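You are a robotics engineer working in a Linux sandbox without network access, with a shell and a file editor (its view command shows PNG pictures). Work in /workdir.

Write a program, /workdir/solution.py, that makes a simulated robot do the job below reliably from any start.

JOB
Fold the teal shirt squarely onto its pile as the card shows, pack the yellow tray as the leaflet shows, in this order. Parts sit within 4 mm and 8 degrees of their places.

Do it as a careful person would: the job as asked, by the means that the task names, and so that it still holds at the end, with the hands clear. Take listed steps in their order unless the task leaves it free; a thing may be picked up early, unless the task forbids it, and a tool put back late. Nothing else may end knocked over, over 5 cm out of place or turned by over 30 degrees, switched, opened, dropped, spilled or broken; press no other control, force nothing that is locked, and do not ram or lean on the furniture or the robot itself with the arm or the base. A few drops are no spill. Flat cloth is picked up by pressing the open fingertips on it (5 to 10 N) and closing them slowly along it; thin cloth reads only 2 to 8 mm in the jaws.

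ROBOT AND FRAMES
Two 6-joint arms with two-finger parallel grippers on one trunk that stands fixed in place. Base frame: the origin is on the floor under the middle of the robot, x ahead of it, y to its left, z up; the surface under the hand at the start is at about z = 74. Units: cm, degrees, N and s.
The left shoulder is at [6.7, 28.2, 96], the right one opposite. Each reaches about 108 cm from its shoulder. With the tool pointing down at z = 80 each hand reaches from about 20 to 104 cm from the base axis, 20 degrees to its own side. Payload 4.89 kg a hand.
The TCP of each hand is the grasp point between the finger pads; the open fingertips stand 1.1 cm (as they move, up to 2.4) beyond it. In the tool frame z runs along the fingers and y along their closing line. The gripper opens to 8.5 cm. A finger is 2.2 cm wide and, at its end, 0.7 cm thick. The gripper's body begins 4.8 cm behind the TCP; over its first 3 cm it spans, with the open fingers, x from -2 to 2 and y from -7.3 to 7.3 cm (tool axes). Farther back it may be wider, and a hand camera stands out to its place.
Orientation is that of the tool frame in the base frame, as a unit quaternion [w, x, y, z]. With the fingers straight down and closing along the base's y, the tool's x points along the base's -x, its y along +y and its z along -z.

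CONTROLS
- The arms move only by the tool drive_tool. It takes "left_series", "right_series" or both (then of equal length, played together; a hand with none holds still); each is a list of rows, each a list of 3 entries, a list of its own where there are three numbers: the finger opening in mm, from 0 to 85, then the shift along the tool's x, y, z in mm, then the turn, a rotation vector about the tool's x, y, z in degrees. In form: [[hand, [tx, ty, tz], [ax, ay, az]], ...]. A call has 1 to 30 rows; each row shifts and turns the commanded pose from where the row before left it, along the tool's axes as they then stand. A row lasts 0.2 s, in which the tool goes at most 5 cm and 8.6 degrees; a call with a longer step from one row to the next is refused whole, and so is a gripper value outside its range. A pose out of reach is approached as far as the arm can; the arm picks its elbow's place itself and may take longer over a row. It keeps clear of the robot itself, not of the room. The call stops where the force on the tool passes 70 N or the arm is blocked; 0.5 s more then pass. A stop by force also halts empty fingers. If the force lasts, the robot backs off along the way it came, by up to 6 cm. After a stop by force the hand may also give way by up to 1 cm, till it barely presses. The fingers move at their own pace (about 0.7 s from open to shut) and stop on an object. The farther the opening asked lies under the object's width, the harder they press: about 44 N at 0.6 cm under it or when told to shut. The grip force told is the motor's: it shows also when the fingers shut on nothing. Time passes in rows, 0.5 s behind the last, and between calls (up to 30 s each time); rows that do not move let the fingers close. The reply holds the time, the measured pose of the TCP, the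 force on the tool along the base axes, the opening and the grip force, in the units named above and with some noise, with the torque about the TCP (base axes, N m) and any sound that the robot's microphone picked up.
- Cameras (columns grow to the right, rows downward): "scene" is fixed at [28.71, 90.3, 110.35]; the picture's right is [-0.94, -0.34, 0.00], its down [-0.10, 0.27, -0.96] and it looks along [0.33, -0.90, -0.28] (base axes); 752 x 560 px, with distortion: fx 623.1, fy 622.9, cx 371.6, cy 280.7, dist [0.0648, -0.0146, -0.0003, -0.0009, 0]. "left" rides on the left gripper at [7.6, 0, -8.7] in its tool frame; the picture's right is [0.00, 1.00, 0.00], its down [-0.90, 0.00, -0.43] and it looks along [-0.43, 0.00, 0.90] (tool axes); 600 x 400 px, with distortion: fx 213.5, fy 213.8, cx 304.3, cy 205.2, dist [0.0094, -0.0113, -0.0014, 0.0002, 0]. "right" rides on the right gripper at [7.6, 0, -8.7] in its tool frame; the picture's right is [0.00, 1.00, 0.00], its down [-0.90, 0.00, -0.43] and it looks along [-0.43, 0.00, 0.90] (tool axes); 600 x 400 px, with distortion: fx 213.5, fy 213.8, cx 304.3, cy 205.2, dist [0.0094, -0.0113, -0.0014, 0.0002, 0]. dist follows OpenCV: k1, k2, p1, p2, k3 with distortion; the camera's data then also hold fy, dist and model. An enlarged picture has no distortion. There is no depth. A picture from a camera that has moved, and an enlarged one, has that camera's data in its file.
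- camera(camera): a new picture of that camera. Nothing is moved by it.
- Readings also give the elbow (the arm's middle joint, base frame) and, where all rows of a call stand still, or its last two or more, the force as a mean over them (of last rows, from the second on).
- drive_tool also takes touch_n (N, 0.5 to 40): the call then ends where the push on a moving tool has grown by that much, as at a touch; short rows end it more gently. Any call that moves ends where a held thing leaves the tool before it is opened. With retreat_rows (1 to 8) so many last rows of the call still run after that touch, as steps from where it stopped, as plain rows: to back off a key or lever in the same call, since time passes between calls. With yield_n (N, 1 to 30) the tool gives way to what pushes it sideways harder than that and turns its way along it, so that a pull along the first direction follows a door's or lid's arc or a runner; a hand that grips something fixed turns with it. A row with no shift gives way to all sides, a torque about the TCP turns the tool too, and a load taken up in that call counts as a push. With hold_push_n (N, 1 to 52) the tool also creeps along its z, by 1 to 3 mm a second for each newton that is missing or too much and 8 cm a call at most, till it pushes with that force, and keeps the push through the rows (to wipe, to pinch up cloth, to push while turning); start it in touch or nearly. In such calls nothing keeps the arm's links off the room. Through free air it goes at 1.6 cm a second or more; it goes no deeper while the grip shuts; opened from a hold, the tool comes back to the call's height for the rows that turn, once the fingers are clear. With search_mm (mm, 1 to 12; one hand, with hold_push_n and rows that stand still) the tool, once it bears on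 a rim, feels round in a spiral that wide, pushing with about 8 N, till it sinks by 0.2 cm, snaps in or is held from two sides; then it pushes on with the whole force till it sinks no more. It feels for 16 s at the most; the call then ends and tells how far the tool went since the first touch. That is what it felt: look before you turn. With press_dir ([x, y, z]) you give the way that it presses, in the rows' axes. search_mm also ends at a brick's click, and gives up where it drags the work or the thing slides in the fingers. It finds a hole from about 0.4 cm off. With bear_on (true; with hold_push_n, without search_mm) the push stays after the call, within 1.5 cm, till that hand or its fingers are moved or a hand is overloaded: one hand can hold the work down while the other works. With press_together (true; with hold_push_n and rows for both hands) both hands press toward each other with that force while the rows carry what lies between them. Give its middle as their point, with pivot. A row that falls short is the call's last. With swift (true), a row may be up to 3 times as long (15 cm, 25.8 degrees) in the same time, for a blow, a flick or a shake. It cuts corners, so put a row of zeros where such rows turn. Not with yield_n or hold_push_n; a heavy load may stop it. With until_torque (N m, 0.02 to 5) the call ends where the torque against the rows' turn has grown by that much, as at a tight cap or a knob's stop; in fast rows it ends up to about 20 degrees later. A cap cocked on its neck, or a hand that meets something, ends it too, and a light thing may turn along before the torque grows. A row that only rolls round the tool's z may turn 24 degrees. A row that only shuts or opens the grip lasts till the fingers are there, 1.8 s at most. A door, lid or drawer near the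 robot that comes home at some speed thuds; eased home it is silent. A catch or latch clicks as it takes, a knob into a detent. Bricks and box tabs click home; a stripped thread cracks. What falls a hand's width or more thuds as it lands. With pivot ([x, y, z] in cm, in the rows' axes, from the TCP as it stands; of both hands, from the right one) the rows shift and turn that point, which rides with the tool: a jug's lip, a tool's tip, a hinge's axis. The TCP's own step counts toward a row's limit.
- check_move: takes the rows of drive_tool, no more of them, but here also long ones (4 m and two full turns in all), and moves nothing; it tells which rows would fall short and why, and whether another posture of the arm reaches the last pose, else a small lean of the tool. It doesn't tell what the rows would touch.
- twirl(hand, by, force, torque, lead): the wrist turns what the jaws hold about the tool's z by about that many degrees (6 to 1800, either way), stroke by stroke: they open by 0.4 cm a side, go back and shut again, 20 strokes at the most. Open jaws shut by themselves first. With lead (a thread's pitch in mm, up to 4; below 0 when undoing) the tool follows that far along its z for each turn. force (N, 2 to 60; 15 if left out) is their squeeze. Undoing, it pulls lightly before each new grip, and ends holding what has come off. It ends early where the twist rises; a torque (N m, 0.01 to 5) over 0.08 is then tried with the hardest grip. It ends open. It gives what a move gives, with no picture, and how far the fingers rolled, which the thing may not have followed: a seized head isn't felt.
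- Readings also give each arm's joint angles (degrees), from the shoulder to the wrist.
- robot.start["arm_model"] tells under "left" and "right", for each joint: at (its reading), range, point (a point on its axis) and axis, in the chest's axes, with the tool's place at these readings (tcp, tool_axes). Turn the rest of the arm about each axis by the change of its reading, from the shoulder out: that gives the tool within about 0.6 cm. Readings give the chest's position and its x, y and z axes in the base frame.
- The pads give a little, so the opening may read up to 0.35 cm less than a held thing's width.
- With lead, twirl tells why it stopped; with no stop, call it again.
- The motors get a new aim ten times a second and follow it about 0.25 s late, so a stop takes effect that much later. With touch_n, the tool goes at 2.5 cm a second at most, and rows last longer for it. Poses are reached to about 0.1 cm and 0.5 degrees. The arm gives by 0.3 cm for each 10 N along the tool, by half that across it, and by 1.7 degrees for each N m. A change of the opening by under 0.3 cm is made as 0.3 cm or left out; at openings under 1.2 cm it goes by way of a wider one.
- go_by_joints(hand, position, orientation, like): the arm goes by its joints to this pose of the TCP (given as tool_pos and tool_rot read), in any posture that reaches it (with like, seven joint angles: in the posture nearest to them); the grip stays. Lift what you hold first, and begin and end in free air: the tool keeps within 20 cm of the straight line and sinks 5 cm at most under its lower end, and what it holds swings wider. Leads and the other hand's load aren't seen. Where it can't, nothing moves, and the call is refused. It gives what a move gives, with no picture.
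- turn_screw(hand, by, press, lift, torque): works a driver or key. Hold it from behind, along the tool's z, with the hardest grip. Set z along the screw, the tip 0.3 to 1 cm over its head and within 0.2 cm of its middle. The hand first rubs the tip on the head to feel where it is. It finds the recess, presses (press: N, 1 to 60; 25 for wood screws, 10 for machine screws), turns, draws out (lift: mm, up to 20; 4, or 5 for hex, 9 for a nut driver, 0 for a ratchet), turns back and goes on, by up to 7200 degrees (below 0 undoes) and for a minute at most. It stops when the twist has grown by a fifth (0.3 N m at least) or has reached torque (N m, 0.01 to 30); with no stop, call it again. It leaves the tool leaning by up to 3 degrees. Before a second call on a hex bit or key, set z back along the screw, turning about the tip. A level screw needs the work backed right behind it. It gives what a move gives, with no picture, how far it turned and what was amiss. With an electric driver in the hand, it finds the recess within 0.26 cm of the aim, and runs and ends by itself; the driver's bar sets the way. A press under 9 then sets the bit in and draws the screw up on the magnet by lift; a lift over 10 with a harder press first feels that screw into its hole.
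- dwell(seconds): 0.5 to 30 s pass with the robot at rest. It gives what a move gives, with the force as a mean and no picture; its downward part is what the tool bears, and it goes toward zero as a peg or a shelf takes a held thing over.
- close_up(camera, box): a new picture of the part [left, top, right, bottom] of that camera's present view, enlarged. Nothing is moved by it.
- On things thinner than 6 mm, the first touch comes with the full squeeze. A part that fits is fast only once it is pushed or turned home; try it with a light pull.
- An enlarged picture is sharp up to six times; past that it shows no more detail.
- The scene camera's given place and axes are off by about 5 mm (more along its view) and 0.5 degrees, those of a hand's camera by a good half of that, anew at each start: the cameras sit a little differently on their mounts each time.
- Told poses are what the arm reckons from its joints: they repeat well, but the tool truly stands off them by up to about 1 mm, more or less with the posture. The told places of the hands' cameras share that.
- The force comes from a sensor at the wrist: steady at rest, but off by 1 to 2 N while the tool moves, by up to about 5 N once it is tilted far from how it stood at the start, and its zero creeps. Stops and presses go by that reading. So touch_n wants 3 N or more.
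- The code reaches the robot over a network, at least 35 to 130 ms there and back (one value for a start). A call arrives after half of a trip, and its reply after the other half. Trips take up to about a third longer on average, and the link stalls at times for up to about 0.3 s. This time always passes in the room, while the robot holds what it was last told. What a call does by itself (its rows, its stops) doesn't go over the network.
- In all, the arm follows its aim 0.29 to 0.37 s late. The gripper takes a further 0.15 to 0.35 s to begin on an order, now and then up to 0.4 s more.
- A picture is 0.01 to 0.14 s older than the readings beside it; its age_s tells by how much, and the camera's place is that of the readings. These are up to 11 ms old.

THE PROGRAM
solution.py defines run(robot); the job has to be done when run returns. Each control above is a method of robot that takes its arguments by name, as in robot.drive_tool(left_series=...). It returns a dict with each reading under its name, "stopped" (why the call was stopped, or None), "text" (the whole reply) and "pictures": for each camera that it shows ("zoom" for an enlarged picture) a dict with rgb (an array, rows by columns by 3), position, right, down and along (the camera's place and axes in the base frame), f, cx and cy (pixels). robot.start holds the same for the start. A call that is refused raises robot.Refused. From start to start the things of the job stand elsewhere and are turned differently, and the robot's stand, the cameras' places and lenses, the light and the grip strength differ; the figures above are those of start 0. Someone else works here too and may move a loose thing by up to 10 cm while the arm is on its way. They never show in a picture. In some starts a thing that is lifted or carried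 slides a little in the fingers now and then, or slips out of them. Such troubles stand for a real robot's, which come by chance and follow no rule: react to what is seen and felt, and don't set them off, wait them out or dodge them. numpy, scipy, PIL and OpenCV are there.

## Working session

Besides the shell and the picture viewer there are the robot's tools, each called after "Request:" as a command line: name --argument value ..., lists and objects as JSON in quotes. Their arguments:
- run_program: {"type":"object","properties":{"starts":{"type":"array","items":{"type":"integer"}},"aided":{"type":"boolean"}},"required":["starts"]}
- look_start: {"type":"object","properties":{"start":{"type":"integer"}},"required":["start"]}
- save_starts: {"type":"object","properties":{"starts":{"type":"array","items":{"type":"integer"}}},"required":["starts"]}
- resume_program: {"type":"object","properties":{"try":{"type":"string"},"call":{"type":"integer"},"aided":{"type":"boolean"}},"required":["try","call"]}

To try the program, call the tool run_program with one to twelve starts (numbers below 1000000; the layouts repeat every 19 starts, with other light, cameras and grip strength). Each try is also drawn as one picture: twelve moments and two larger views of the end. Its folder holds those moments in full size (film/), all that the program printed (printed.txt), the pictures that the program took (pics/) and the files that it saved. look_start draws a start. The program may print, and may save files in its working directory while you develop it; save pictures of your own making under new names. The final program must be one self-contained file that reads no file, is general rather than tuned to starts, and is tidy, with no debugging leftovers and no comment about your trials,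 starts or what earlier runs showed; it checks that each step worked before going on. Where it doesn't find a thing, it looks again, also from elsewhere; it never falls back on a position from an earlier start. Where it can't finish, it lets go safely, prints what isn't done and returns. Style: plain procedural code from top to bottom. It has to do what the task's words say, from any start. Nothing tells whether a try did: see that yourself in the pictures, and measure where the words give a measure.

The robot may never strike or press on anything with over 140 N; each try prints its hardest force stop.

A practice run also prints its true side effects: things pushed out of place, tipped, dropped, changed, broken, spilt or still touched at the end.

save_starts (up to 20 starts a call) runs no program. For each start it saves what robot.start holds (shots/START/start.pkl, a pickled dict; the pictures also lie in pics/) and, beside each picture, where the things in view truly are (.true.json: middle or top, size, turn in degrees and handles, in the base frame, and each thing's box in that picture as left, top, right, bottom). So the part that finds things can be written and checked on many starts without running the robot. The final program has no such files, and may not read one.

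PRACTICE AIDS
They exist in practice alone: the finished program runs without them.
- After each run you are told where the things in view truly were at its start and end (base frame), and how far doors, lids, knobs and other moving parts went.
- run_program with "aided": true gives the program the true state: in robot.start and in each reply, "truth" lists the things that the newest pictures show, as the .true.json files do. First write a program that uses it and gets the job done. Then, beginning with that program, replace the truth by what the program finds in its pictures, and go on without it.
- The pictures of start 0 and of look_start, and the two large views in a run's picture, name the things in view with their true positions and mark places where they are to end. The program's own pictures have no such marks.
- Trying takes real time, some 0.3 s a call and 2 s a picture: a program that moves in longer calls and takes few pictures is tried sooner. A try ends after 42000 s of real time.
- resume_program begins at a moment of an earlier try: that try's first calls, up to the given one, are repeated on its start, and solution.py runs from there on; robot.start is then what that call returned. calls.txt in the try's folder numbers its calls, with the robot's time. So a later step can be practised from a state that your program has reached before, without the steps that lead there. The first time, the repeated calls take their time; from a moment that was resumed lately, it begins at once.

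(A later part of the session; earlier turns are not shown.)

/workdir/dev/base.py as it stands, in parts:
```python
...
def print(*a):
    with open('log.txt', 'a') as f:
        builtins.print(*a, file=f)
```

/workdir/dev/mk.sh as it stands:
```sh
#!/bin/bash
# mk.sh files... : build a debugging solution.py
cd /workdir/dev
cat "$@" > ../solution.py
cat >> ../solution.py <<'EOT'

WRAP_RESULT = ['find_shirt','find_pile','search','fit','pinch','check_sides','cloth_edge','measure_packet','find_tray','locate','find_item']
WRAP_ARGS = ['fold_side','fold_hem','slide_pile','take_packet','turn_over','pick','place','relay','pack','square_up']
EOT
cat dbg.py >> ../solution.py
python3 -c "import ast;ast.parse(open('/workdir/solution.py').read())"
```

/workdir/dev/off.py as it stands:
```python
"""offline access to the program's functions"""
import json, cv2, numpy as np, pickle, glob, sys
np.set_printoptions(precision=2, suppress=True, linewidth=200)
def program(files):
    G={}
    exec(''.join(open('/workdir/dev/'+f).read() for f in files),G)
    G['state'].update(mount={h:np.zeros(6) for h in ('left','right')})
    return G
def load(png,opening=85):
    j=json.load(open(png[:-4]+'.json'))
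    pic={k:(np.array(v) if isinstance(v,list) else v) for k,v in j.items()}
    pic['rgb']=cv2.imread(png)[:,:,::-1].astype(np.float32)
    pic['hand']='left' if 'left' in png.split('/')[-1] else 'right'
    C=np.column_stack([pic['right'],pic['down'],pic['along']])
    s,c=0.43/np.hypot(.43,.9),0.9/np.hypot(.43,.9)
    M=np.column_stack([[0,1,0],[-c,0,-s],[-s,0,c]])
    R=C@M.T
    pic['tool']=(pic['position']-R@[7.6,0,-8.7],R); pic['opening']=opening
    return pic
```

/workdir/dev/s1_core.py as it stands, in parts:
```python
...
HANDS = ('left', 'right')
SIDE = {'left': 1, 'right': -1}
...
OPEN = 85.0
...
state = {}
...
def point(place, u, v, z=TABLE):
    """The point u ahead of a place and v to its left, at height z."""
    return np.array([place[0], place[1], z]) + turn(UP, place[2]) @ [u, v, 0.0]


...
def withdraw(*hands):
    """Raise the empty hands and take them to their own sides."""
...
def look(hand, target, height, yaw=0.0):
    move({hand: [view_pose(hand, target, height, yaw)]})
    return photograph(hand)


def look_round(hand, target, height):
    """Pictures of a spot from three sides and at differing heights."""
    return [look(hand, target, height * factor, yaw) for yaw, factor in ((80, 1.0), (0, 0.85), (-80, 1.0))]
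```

View /workdir/tmp/m.png

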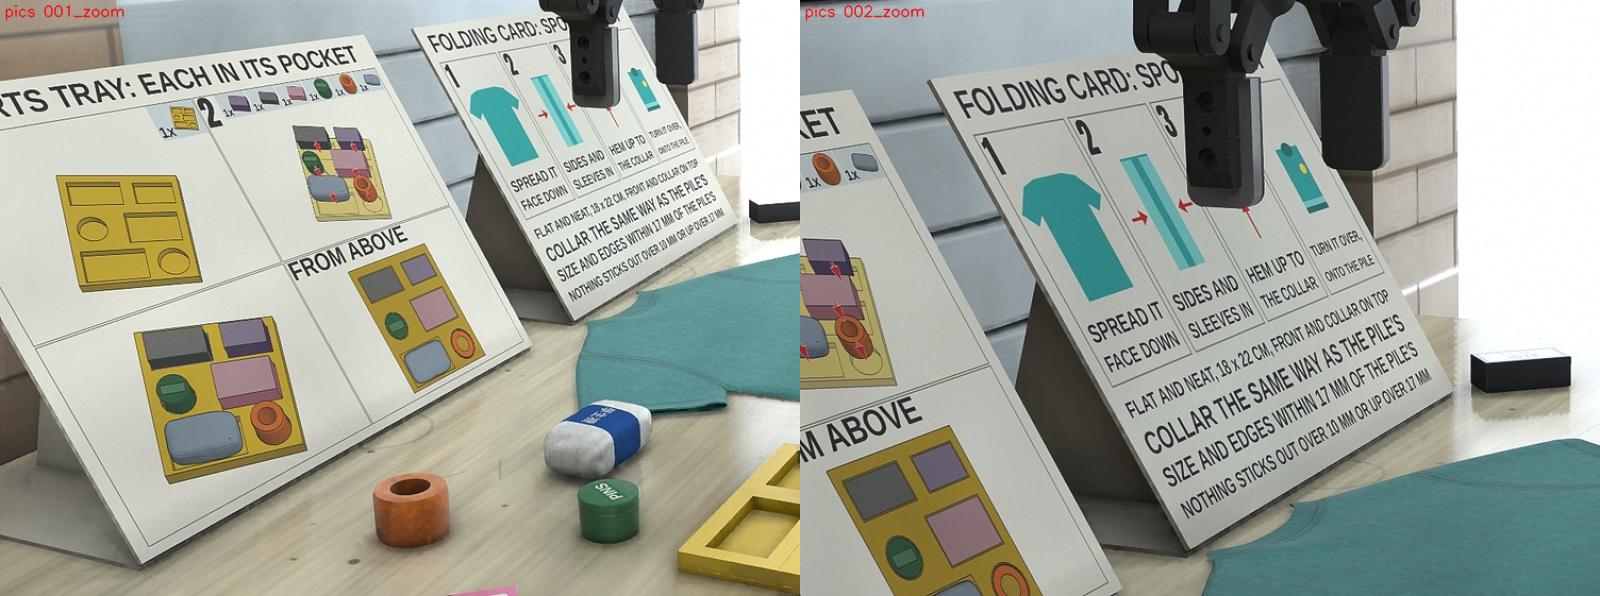

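```bash
cd /workdir/dev; cat > t_run2.py <<'EOF'


def run(robot):
    import pickle
    state.update(robot=robot, now=dict(robot.start), grip={hand: OPEN for hand in HANDS},
                 mount={hand: np.zeros(6) for hand in HANDS})
    T = {t['name']: t for t in robot.start['truth']}
    withdraw(*HANDS)
    P = {}
    def keep(key, p):
        p = dict(p, rgb=p['rgb'].astype(np.uint8)); P[key] = p
    shirt = np.r_[T['teal sports shirt']['centre'][:2], 0]
    for hand in HANDS:
        keep(hand + '0', look(hand, point(shirt, -10, 40 * SIDE[hand]), 44))
        keep(hand + '1', look(hand, point(shirt, 10, 40 * SIDE[hand]), 40))
    tray = T['sports tray']['centre']
    for k, p in enumerate(look_round('left', tray, 28)): keep('tray%d' % k, p)
    for name in ('sock roll', 'wristband', 'pin tin', 'swim cap box', 'lace packet', 'whistle box'):
        c = T[name]['centre']; hand = 'left' if c[1] > 0 else 'right'
        keep(name, look(hand, c, 22))
    pickle.dump((T, P), open('T.pkl', 'wb'))
EOF
./mk.sh s1_core.py t_run2.py
```

```text
(no output)
```

Request:
run_program --starts '[20,21,26,28,33,34,35,36]' --aided true

```text
start 20: the program ran to its end; ended at 32 s after 27 calls; force stops 0; side effects: none; picture: runs/013_start20/film.png
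truly, at the start (base frame, cm): teal sports shirt middle [77.4, -10.0, 74.2], its own corners (two of the hem, then the upper outer ends) [[54.2, -26.7, 74.2], [54.3, 6.6, 74.2], [88.9, 15.2, 74.3], [88.9, -35.3, 74.3]], the middle of its top edge [97.7, -10.0, 74.2], 100% lying open; sports tray middle [60.8, 18.5, 74.6], turned 177.0 degrees; sock roll middle [78.6, 25.8, 75.7], turned 139.0 degrees; wristband middle [93.9, 32.2, 75.6], turned 142.0 degrees; pin tin middle [93.0, 18.5, 75.3], turned 49.0 degrees; swim cap box middle [72.1, 36.7, 75.3], turned -55.0 degrees; lace packet middle [86.5, -55.6, 75.2], turned -51.0 degrees; whistle box middle [89.7, -39.7, 75.3], turned 68.0 degrees; folded sports shirt middle [67.0, -51.0, 77.1], turned -94.0 degrees; folded sports shirt middle [66.8, -51.0, 75.0], turned -97.0 degrees
truly, at the end (base frame, cm): teal sports shirt middle [77.4, -10.0, 74.2], its own corners (two of the hem, then the upper outer ends) [[54.2, -26.7, 74.2], [54.3, 6.6, 74.2], [88.9, 15.2, 74.3], [88.9, -35.3, 74.3]], the middle of its top edge [97.7, -10.0, 74.2], 100% lying open; sports tray middle [60.8, 18.5, 74.6], turned 177.0 degrees; sock roll middle [78.6, 25.8, 75.7], turned 139.0 degrees; wristband middle [93.9, 32.2, 75.6], turned 142.0 degrees; pin tin middle [93.0, 18.5, 75.3], turned 49.0 degrees; swim cap box middle [72.1, 36.7, 75.3], turned -55.0 degrees; lace packet middle [86.5, -55.6, 75.2], turned -51.0 degrees; whistle box middle [89.7, -39.7, 75.3], turned 68.0 degrees; folding card middle [110.4, -24.0, 87.3], turned -90.0 degrees; folded sports shirt middle [67.0, -51.0, 77.1], turned -94.0 degrees; folded sports shirt middle [66.8, -51.0, 75.0], turned -97.0 degrees; tray leaflet middle [110.0, 23.7, 87.3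], turned -90.0 degrees

start 21: the program ran to its end; ended at 29 s after 27 calls; force stops 0; side effects: none; picture: runs/013_start21/film.png
truly, at the start (base frame, cm): teal sports shirt middle [77.4, 0.0, 74.2], its own corners (two of the hem, then the upper outer ends) [[54.2, -16.7, 74.2], [54.3, 16.6, 74.2], [88.9, 25.2, 74.3], [88.9, -25.3, 74.3]], the middle of its top edge [97.7, 0.0, 74.2], 100% lying open; sports tray middle [61.9, 47.6, 74.6], turned -10.0 degrees; sock roll middle [78.1, 49.6, 75.7], turned 24.0 degrees; wristband middle [91.3, 46.7, 75.6], turned 16.0 degrees; pin tin middle [74.9, 32.5, 75.3], turned -3.0 degrees; swim cap box middle [88.4, 34.5, 75.3], turned -14.0 degrees; lace packet middle [87.7, -32.0, 75.2], turned 57.0 degrees; whistle box middle [83.9, -41.2, 75.3], turned -115.0 degrees
truly, at the end (base frame, cm): teal sports shirt middle [77.4, 0.0, 74.2], its own corners (two of the hem, then the upper outer ends) [[54.2, -16.7, 74.2], [54.3, 16.6, 74.2], [88.9, 25.2, 74.3], [88.9, -25.3, 74.3]], the middle of its top edge [97.7, 0.0, 74.2], 100% lying open; sports tray middle [61.9, 47.6, 74.6], turned -10.0 degrees; sock roll middle [78.1, 49.6, 75.7], turned 24.0 degrees; wristband middle [91.3, 46.7, 75.6], turned 16.0 degrees; pin tin middle [74.9, 32.5, 75.3], turned -3.0 degrees; swim cap box middle [88.4, 34.5, 75.3], turned -14.0 degrees; lace packet middle [87.7, -32.0, 75.2], turned 57.0 degrees; whistle box middle [83.9, -41.2, 75.3], turned -115.0 degrees; tray leaflet middle [108.4, 36.8, 87.3], turned -95.0 degrees; folded sports shirt middle [65.5, -42.6, 77.1], turned -86.0 degrees; folded sports shirt middle [65.6, -42.1, 75.0], turned -89.0 degrees; folding card middle [110.4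, -14.8, 87.3], turned -91.0 degrees

start 26: the program ran to its end; ended at 30 s after 27 calls; force stops 0; side effects: none; picture: runs/013_start26/film.png
truly, at the start (base frame, cm): teal sports shirt middle [67.4, -10.0, 74.2], its own corners (two of the hem, then the upper outer ends) [[44.2, -26.7, 74.2], [44.3, 6.6, 74.2], [78.9, 15.2, 74.3], [78.9, -35.3, 74.3]], the middle of its top edge [87.7, -10.0, 74.2], 100% lying open; sports tray middle [52.3, 28.9, 74.6], turned -99.0 degrees; sock roll middle [71.3, 17.6, 75.7], turned 0.0 degrees; wristband middle [60.5, 44.2, 75.6], turned 51.0 degrees; pin tin middle [81.8, 23.7, 75.3], turned -10.0 degrees; swim cap box middle [77.0, 36.5, 75.3], turned 3.0 degrees; lace packet middle [77.6, -40.5, 75.2], turned 148.0 degrees; whistle box middle [77.5, -59.8, 75.3], turned 43.0 degrees; folded sports shirt middle [56.3, -50.5, 77.1], turned -95.0 degrees
truly, at the end (base frame, cm): teal sports shirt middle [67.4, -10.0, 74.2], its own corners (two of the hem, then the upper outer ends) [[44.2, -26.7, 74.2], [44.3, 6.6, 74.2], [78.9, 15.2, 74.3], [78.9, -35.3, 74.3]], the middle of its top edge [87.7, -10.0, 74.2], 100% lying open; sports tray middle [52.3, 28.9, 74.6], turned -99.0 degrees; sock roll middle [71.3, 17.6, 75.7], turned 0.0 degrees; wristband middle [60.5, 44.2, 75.6], turned 51.0 degrees; pin tin middle [81.8, 23.7, 75.3], turned -10.0 degrees; swim cap box middle [77.0, 36.5, 75.3], turned 3.0 degrees; lace packet middle [77.6, -40.5, 75.2], turned 148.0 degrees; whistle box middle [77.5, -59.8, 75.3], turned 43.0 degrees; tray leaflet middle [98.2, 28.9, 87.3], turned -90.0 degrees; folded sports shirt middle [56.3, -50.5, 77.1], turned -95.0 degrees; folded sports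 shirt middle [56.1, -50.6, 75.0], turned -98.0 degrees; folding card middle [100.4, -24.0, 87.3], turned -90.0 degrees

start 28: the program ran to its end; ended at 32 s after 27 calls; force stops 0; side effects: none; picture: runs/013_start28/film.png
truly, at the start (base frame, cm): teal sports shirt middle [75.2, -4.1, 74.2], its own corners (two of the hem, then the upper outer ends) [[52.7, -21.5, 74.2], [51.5, 11.7, 74.2], [85.7, 21.5, 74.4], [87.5, -28.9, 74.3]], the middle of its top edge [95.5, -3.4, 74.2], 100% lying open; sports tray middle [67.2, 22.6, 74.6], turned -84.0 degrees; sock roll middle [93.7, 26.3, 75.7], turned -49.0 degrees; wristband middle [70.3, 49.6, 75.6], turned -157.0 degrees; pin tin middle [79.0, 39.3, 75.3], turned 170.0 degrees; swim cap box middle [83.4, 48.7, 75.3], turned 52.0 degrees; lace packet middle [86.2, -49.4, 75.2], turned -80.0 degrees; whistle box middle [98.9, -45.1, 75.3], turned 170.0 degrees; folded sports shirt middle [66.5, -44.4, 77.1], turned -82.0 degrees; folded sports shirt middle [66.5, -43.6, 75.0], turned -84.0 degrees
truly, at the end (base frame, cm): teal sports shirt middle [75.2, -4.1, 74.2], its own corners (two of the hem, then the upper outer ends) [[52.7, -21.5, 74.2], [51.5, 11.7, 74.2], [85.7, 21.5, 74.4], [87.5, -28.9, 74.3]], the middle of its top edge [95.5, -3.4, 74.2], 100% lying open; sports tray middle [67.2, 22.6, 74.6], turned -84.0 degrees; sock roll middle [93.7, 26.3, 75.7], turned -49.0 degrees; wristband middle [70.3, 49.6, 75.6], turned -157.0 degrees; pin tin middle [79.0, 39.3, 75.3], turned 170.0 degrees; swim cap box middle [83.4, 48.7, 75.3], turned 52.0 degrees; lace packet middle [86.2, -49.4, 75.2], turned -80.0 degrees; whistle box middle [98.9, -45.1, 75.3], turned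 170.0 degrees; folding card middle [110.5, -18.8, 87.3], turned -90.0 degrees; tray leaflet middle [110.1, 29.7, 87.3], turned -89.0 degrees; folded sports shirt middle [66.5, -44.4, 77.1], turned -82.0 degrees; folded sports shirt middle [66.5, -43.6, 75.0], turned -84.0 degrees

start 33: the program ran to its end; ended at 31 s after 27 calls; force stops 0; side effects: none; picture: runs/013_start33/film.png
truly, at the start (base frame, cm): teal sports shirt middle [77.4, -5.0, 74.2], its own corners (two of the hem, then the upper outer ends) [[54.2, -21.7, 74.2], [54.3, 11.6, 74.2], [88.9, 20.2, 74.3], [88.9, -30.3, 74.3]], the middle of its top edge [97.7, -5.0, 74.2], 100% lying open; sports tray middle [64.2, 35.9, 74.6], turned -171.0 degrees; sock roll middle [83.8, 30.4, 75.7], turned -63.0 degrees; wristband middle [93.4, 22.7, 75.6], turned -56.0 degrees; pin tin middle [81.6, 40.9, 75.3], turned -148.0 degrees; swim cap box middle [95.1, 36.9, 75.3], turned 67.0 degrees; lace packet middle [84.7, -40.6, 75.2], turned 115.0 degrees; whistle box middle [95.5, -46.6, 75.3], turned 49.0 degrees; folded sports shirt middle [66.8, -41.0, 77.1], turned -83.0 degrees; folded sports shirt middle [66.8, -40.3, 75.0], turned -86.0 degrees
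truly, at the end (base frame, cm): teal sports shirt middle [77.4, -5.0, 74.2], its own corners (two of the hem, then the upper outer ends) [[54.2, -21.7, 74.2], [54.3, 11.6, 74.2], [88.9, 20.2, 74.3], [88.9, -30.3, 74.3]], the middle of its top edge [97.7, -5.0, 74.2], 100% lying open; sports tray middle [64.2, 35.9, 74.6], turned -171.0 degrees; sock roll middle [83.8, 30.4, 75.7], turned -63.0 degrees; wristband middle [93.4, 22.7, 75.6], turned -56.0 degrees; pin tin middle [81.6, 40.9, 75.3], turned -148.0 degrees; swim cap box middle [95.1, 36.9, 75.3], turned 67.0 degrees; lace packet middle [84.7, -40.6, 75.2], turned 115.0 degrees; whistle box middle [95.5, -46.6, 75.3], turned 49.0 degrees; tray leaflet middle [110.4, 31.0, 87.3], turned -90.0 degrees; folding card middle [109.4, -20.3, 87.3], turned -90.0 degrees; folded sports shirt middle [66.8, -41.0, 77.1], turned -83.0 degrees; folded sports shirt middle [66.8, -40.3, 75.0], turned -86.0 degrees

start 34: the program ran to its end; ended at 30 s after 27 calls; force stops 0; side effects: none; picture: runs/013_start34/film.png
truly, at the start (base frame, cm): teal sports shirt middle [67.4, -10.0, 74.2], its own corners (two of the hem, then the upper outer ends) [[44.2, -26.7, 74.2], [44.3, 6.6, 74.2], [78.9, 15.2, 74.3], [78.9, -35.3, 74.3]], the middle of its top edge [87.7, -10.0, 74.2], 100% lying open; sports tray middle [57.8, 32.1, 74.6], turned -100.0 degrees; sock roll middle [66.5, 15.3, 75.7], turned 90.0 degrees; wristband middle [72.9, 30.9, 75.6], turned -180.0 degrees; pin tin middle [76.5, 44.2, 75.3], turned 89.0 degrees; swim cap box middle [82.9, 31.6, 75.3], turned -63.0 degrees; lace packet middle [84.7, -45.3, 75.2], turned 147.0 degrees; whistle box middle [83.6, -56.8,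 75.3], turned 22.0 degrees
truly, at the end (base frame, cm): teal sports shirt middle [67.4, -10.0, 74.2], its own corners (two of the hem, then the upper outer ends) [[44.2, -26.7, 74.2], [44.3, 6.6, 74.2], [78.9, 15.2, 74.3], [78.9, -35.3, 74.3]], the middle of its top edge [87.7, -10.0, 74.2], 100% lying open; sports tray middle [57.8, 32.1, 74.6], turned -100.0 degrees; sock roll middle [66.5, 15.3, 75.7], turned 90.0 degrees; wristband middle [72.9, 30.9, 75.6], turned -180.0 degrees; pin tin middle [76.5, 44.2, 75.3], turned 89.0 degrees; swim cap box middle [82.9, 31.6, 75.3], turned -63.0 degrees; lace packet middle [84.7, -45.3, 75.2], turned 147.0 degrees; whistle box middle [83.6, -56.8, 75.3], turned 22.0 degrees; tray leaflet middle [99.7, 20.5, 87.3], turned -87.0 degrees; folded sports shirt middle [59.5, -53.7, 77.1], turned -94.0 degrees; folding card middle [100.6, -29.4, 87.3], turned -90.0 degrees; folded sports shirt middle [59.3, -53.8, 75.0], turned -97.0 degrees

start 35: the program ran to its end; ended at 30 s after 27 calls; force stops 0; side effects: none; picture: runs/013_start35/film.png
truly, at the start (base frame, cm): teal sports shirt middle [82.4, -5.0, 74.2], its own corners (two of the hem, then the upper outer ends) [[59.2, -21.7, 74.2], [59.3, 11.6, 74.2], [93.9, 20.2, 74.3], [93.9, -30.3, 74.3]], the middle of its top edge [102.7, -5.0, 74.2], 100% lying open; sports tray middle [66.7, 33.1, 74.6], turned -90.0 degrees; sock roll middle [96.5, 33.7, 75.7], turned 55.0 degrees; wristband middle [95.2, 49.2, 75.6], turned 178.0 degrees; pin tin middle [83.5, 40.1, 75.3], turned -14.0 degrees; swim cap box middle [82.6, 29.5, 75.3], turned -101.0 degrees; lace packet middle [86.0, -61.4, 75.2], turned -60.0 degrees; whistle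 box middle [96.3, -46.0, 75.3], turned -107.0 degrees; folded sports shirt middle [74.1, -40.3, 77.1], turned -97.0 degrees; folded sports shirt middle [73.9, -40.6, 75.0], turned -99.0 degrees
truly, at the end (base frame, cm): teal sports shirt middle [82.4, -5.0, 74.2], its own corners (two of the hem, then the upper outer ends) [[59.2, -21.7, 74.2], [59.3, 11.6, 74.2], [93.9, 20.2, 74.3], [93.9, -30.3, 74.3]], the middle of its top edge [102.7, -5.0, 74.2], 100% lying open; sports tray middle [66.7, 33.1, 74.6], turned -90.0 degrees; sock roll middle [96.5, 33.7, 75.7], turned 55.0 degrees; wristband middle [95.2, 49.2, 75.6], turned 178.0 degrees; pin tin middle [83.5, 40.1, 75.3], turned -14.0 degrees; swim cap box middle [82.6, 29.5, 75.3], turned -101.0 degrees; lace packet middle [86.0, -61.4, 75.2], turned -60.0 degrees; whistle box middle [96.3, -46.0, 75.3], turned -107.0 degrees; folded sports shirt middle [74.1, -40.3, 77.1], turned -97.0 degrees; folded sports shirt middle [73.9, -40.6, 75.0], turned -99.0 degrees; tray leaflet middle [115.4, 30.3, 87.3], turned -90.0 degrees; folding card middle [115.4, -19.0, 87.3], turned -90.0 degrees

start 36: the program ran to its end; ended at 30 s after 27 calls; force stops 0; side effects: none; picture: runs/013_start36/film.png
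truly, at the start (base frame, cm): teal sports shirt middle [79.7, -9.3, 74.2], its own corners (two of the hem, then the upper outer ends) [[57.0, -26.5, 74.2], [56.2, 6.8, 74.2], [90.5, 16.2, 74.3], [91.8, -34.3, 74.3]], the middle of its top edge [100.0, -8.8, 74.2], 100% lying open; sports tray middle [68.3, 40.0, 74.6], turned 147.0 degrees; sock roll middle [77.5, 14.1, 75.7], turned -70.0 degrees; wristband middle [88.2, 47.0, 75.6], turned -159.0 degrees; pin tin middle [87.0, 36.9, 75.3], turned -91.0 degrees; swim cap box middle [93.1, 23.7, 75.3], turned -61.0 degrees; lace packet middle [103.9, -57.3, 75.2], turned 37.0 degrees; whistle box middle [98.3, -43.3, 75.3], turned -121.0 degrees; folded sports shirt middle [71.6, -52.3, 77.1], turned -82.0 degrees; folded sports shirt middle [71.6, -51.4, 75.0], turned -84.0 degrees
truly, at the end (base frame, cm): teal sports shirt middle [79.7, -9.3, 74.2], its own corners (two of the hem, then the upper outer ends) [[57.0, -26.5, 74.2], [56.2, 6.8, 74.2], [90.5, 16.2, 74.3], [91.8, -34.3, 74.3]], the middle of its top edge [100.0, -8.8, 74.2], 100% lying open; sports tray middle [68.3, 40.0, 74.6], turned 147.0 degrees; sock roll middle [77.5, 14.1, 75.7], turned -70.0 degrees; wristband middle [88.2, 47.0, 75.6], turned -159.0 degrees; pin tin middle [87.0, 36.9, 75.3], turned -91.0 degrees; swim cap box middle [93.1, 23.7, 75.3], turned -61.0 degrees; lace packet middle [103.9, -57.3, 75.2], turned 37.0 degrees; whistle box middle [98.3, -43.3, 75.3], turned -121.0 degrees; tray leaflet middle [113.3, 25.8, 87.3], turned -88.0 degrees; folding card middle [115.1, -20.4, 87.3], turned -89.0 degrees; folded sports shirt middle [71.6, -52.3, 77.1], turned -82.0 degrees; folded sports shirt middle [71.6, -51.4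, 75.0], turned -84.0 degrees
```

```bash
cd /workdir; cat > tmp/col.py <<'EOF'
import sys; sys.path.insert(0,'/workdir/dev')
from off import *
G=program(['s1_core.py','s2_shirt.py'])
names=['sock roll','wristband','pin tin','swim cap box','lace packet','whistle box']
rows={k:[] for k in names}; stats={k:[] for k in names+['table','tray','label']}
for n in (20,21,26,28,33,34,35,36):
    T,P=pickle.load(open(f'runs/013_start{n}/T.pkl','rb'))
    for p in P.values(): p['rgb']=p['rgb'].astype(np.float32)
    for k in names:
        t=T[k]; pl=np.r_[t['centre'][:2],t['yaw']]
        for key in (k,('left' if pl[1]>0 else 'right')+'1'):
            p=P[key]
            pts=G['grid'](pl,5.5,5.5,74+t['size'][2],0.1)
            im=G['sample'](p,p['rgb'],pts)
            rows[k].append(np.nan_to_num(im)[...,::-1].astype(np.uint8))
cv2.imwrite('tmp/m.png',np.vstack([np.hstack(rows[k]) for k in names]))
EOF
python3 tmp/col.py
```

```text
(no output)
```

View /workdir/tmp/m.png

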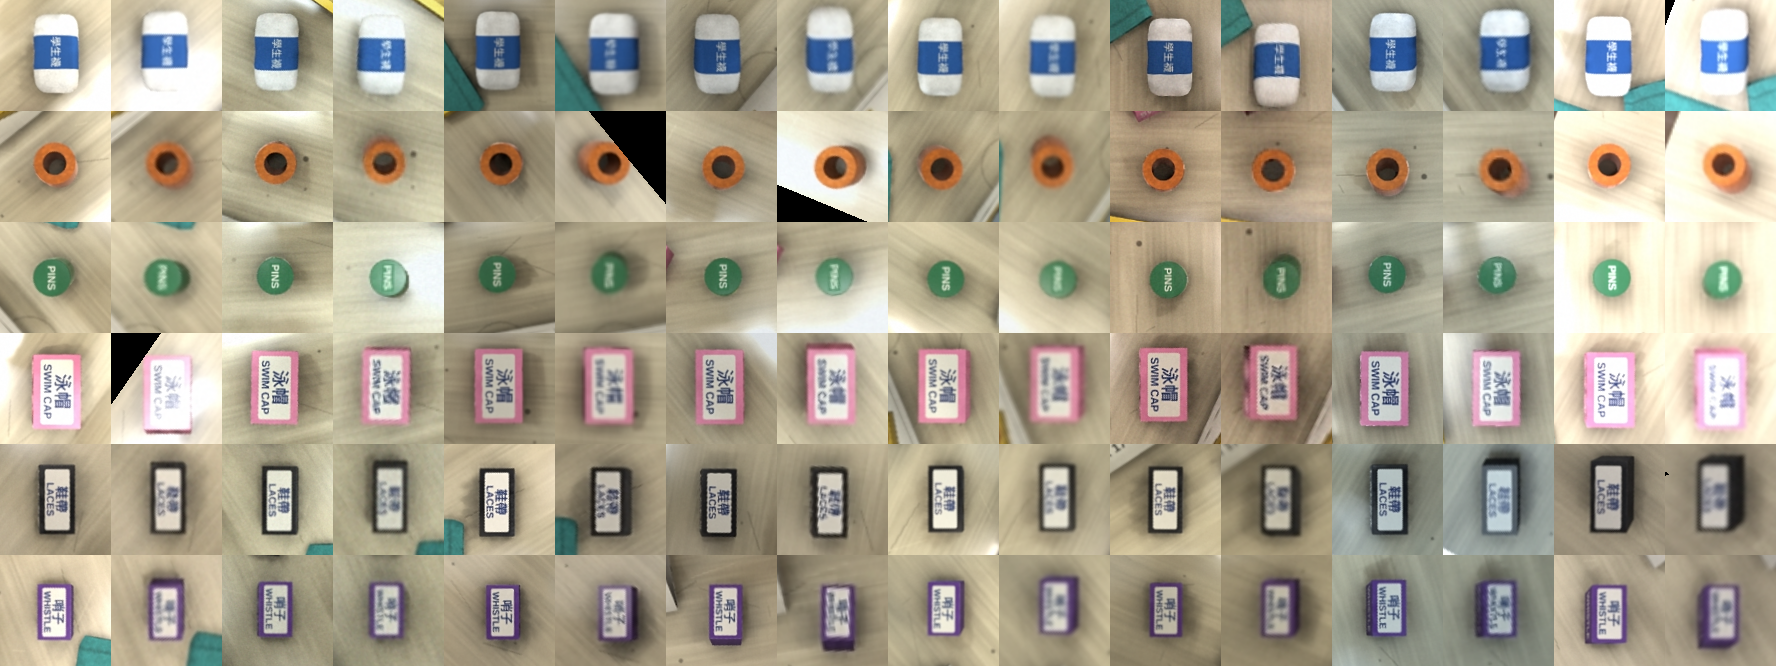

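```bash
cd /workdir; cat > tmp/col.py <<'EOF'
import sys; sys.path.insert(0,'/workdir/dev')
from off import *
G=program(['s1_core.py','s2_shirt.py'])
names=['sock roll','wristband','pin tin','swim cap box','lace packet','whistle box']
avg={k:[] for k in names+['sports tray','teal sports shirt']}
for n in (20,21,26,28,33,34,35,36):
    T,P=pickle.load(open(f'runs/013_start{n}/T.pkl','rb'))
    for p in P.values(): p['rgb']=p['rgb'].astype(np.float32)
    G['state']['mount']={h:np.zeros(6) for h in ('left','right')}
    t=T['sports tray']; pics=[P['tray%d'%k] for k in range(3)]
    pl,sh=G['fit'](pics,[p['rgb']@np.float32([.5,.5,-1]) for p in pics],G['along_outline'](G['rectangle'](17,18.6)),(74.0,75.3),np.r_[t['centre'][:2],t['yaw']],(1.2,0.7,0.5),20,True)
    print(n,pl-np.r_[t['centre'][:2],t['yaw']],sh,G['state']['mount']['left'])
    for k in names:
        t=T[k]; pl=np.r_[t['centre'][:2],t['yaw']]; p=P[k]
        im=G['sample'](p,p['rgb'],G['grid'](pl,5,5,74+t['size'][2],0.04))
        ring=np.concatenate([im[:10].reshape(-1,3),im[:,:10].reshape(-1,3),im[:,-10:].reshape(-1,3)])
        if p['hand']=='left' or 1: avg[k].append(im/np.nanmedian(ring,0)*[150,140,115])
out=[]
for k in names:
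    m=np.nanmean(avg[k],0); L,W=T[k]['size'][:2]
    px=lambda u,v:m[int((u+5)/.04),int((v+5)/.04)]
    print(k,'centre',m[100:150,110:140].mean((0,1)),'rim',px(L/2-.3,0),px(-L/2+.3,0),px(0,W/2-.25),px(1,1))
    m=np.clip(m,0,255)[...,::-1].astype(np.uint8).copy()
    for c in range(0,251,25): cv2.line(m,(c,0),(c,6),(0,0,0)); cv2.line(m,(0,c),(6,c),(0,0,0))
    out.append(m)
cv2.imwrite('tmp/m.png',np.hstack(out))
p=P['left0']; 
for k,uv in (('sports tray',(0.7,3.3)),('teal sports shirt',(0,10))):
    pl=np.r_[T[k]['centre'][:2],T[k].get('yaw',0)]
    print(k,np.nanmean(G['sample'](p,p['rgb'],G['grid'](np.r_[G['point'](pl,*uv)[:2],0],.3,.3,75,.1)),(0,1)),np.nanmedian(G['sample'](p,p['rgb'],G['grid']((75,30,0),15,15,74,.5)),(0,1)))
EOF
python3 tmp/col.py
```

```text
20 [0.05 0.02 0.9 ] 1.0 [ 0.05 -0.26 -0.22 -0.21  0.57 -0.01]
21 [ 0.08  0.04 -0.81] 1.0 [ 0.33  0.25 -0.24 -0.01 -0.07 -0.02]
26 [-0.05 -0.07  0.06] 1.0 [ 0.1   0.19 -0.08 -0.11 -0.09 -0.01]
28 [-0.02  0.02  0.8 ] 1.0 [ 0.25 -0.13  0.   -0.16 -0.07 -0.02]
33 [ 0.    0.04 -0.15] 1.0 [ 0.2   0.   -0.2  -0.18  0.28  0.01]
34 [-0.08  0.07  0.11] 1.0 [-0.08  0.   -0.14 -0.71 -0.37 -0.03]
35 [-0.05 -0.06  0.5 ] 1.0 [-0.03  0.17 -0.07 -0.07  0.01  0.02]
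36 [0.03 0.02 0.09] 1.0 [ 0.02 -0.37  0.11 -0.47  0.22  0.02]
sock roll centre [ 77.21  98.95 127.94] rim [136.63 132.26 119.15] [177.49 174.79 163.87] [ 55.5   74.87 103.63] [ 34.76  68.33 115.99]
wristband centre [44.45 32.66 24.53] rim [146.84  82.47  40.15] [142.77  84.18  46.14] [149.99  89.02  48.57] [151.9   86.    41.89]
pin tin centre [ 91.98 119.04  93.33] rim [51.83 89.9  61.18] [53.29 91.78 63.26] [50.87 88.32 59.49] [47.9  88.41 58.83]
swim cap box centre [134.91 134.64 134.02] rim [174.81 113.53 131.85] [174.94 106.3  126.95] [174.95 107.94 129.04] [ 88.13  91.27 107.01]
lace packet centre [127.24 126.06 128.43] rim [87.81 85.3  78.24] [77.38 73.97 65.68] [52.87 51.37 47.22] [93.34 94.02 99.72]
whistle box centre [140.6  139.79 140.14] rim [127.99 114.08 130.28] [108.57  89.93 114.07] [105.11  84.35 119.61] [156.12 150.71 153.75]
sports tray [254.6  254.91 133.94] [254.9  254.56 229.  ]
teal sports shirt [109.17 210.2  213.35] [254.9  254.56 229.  ]
```

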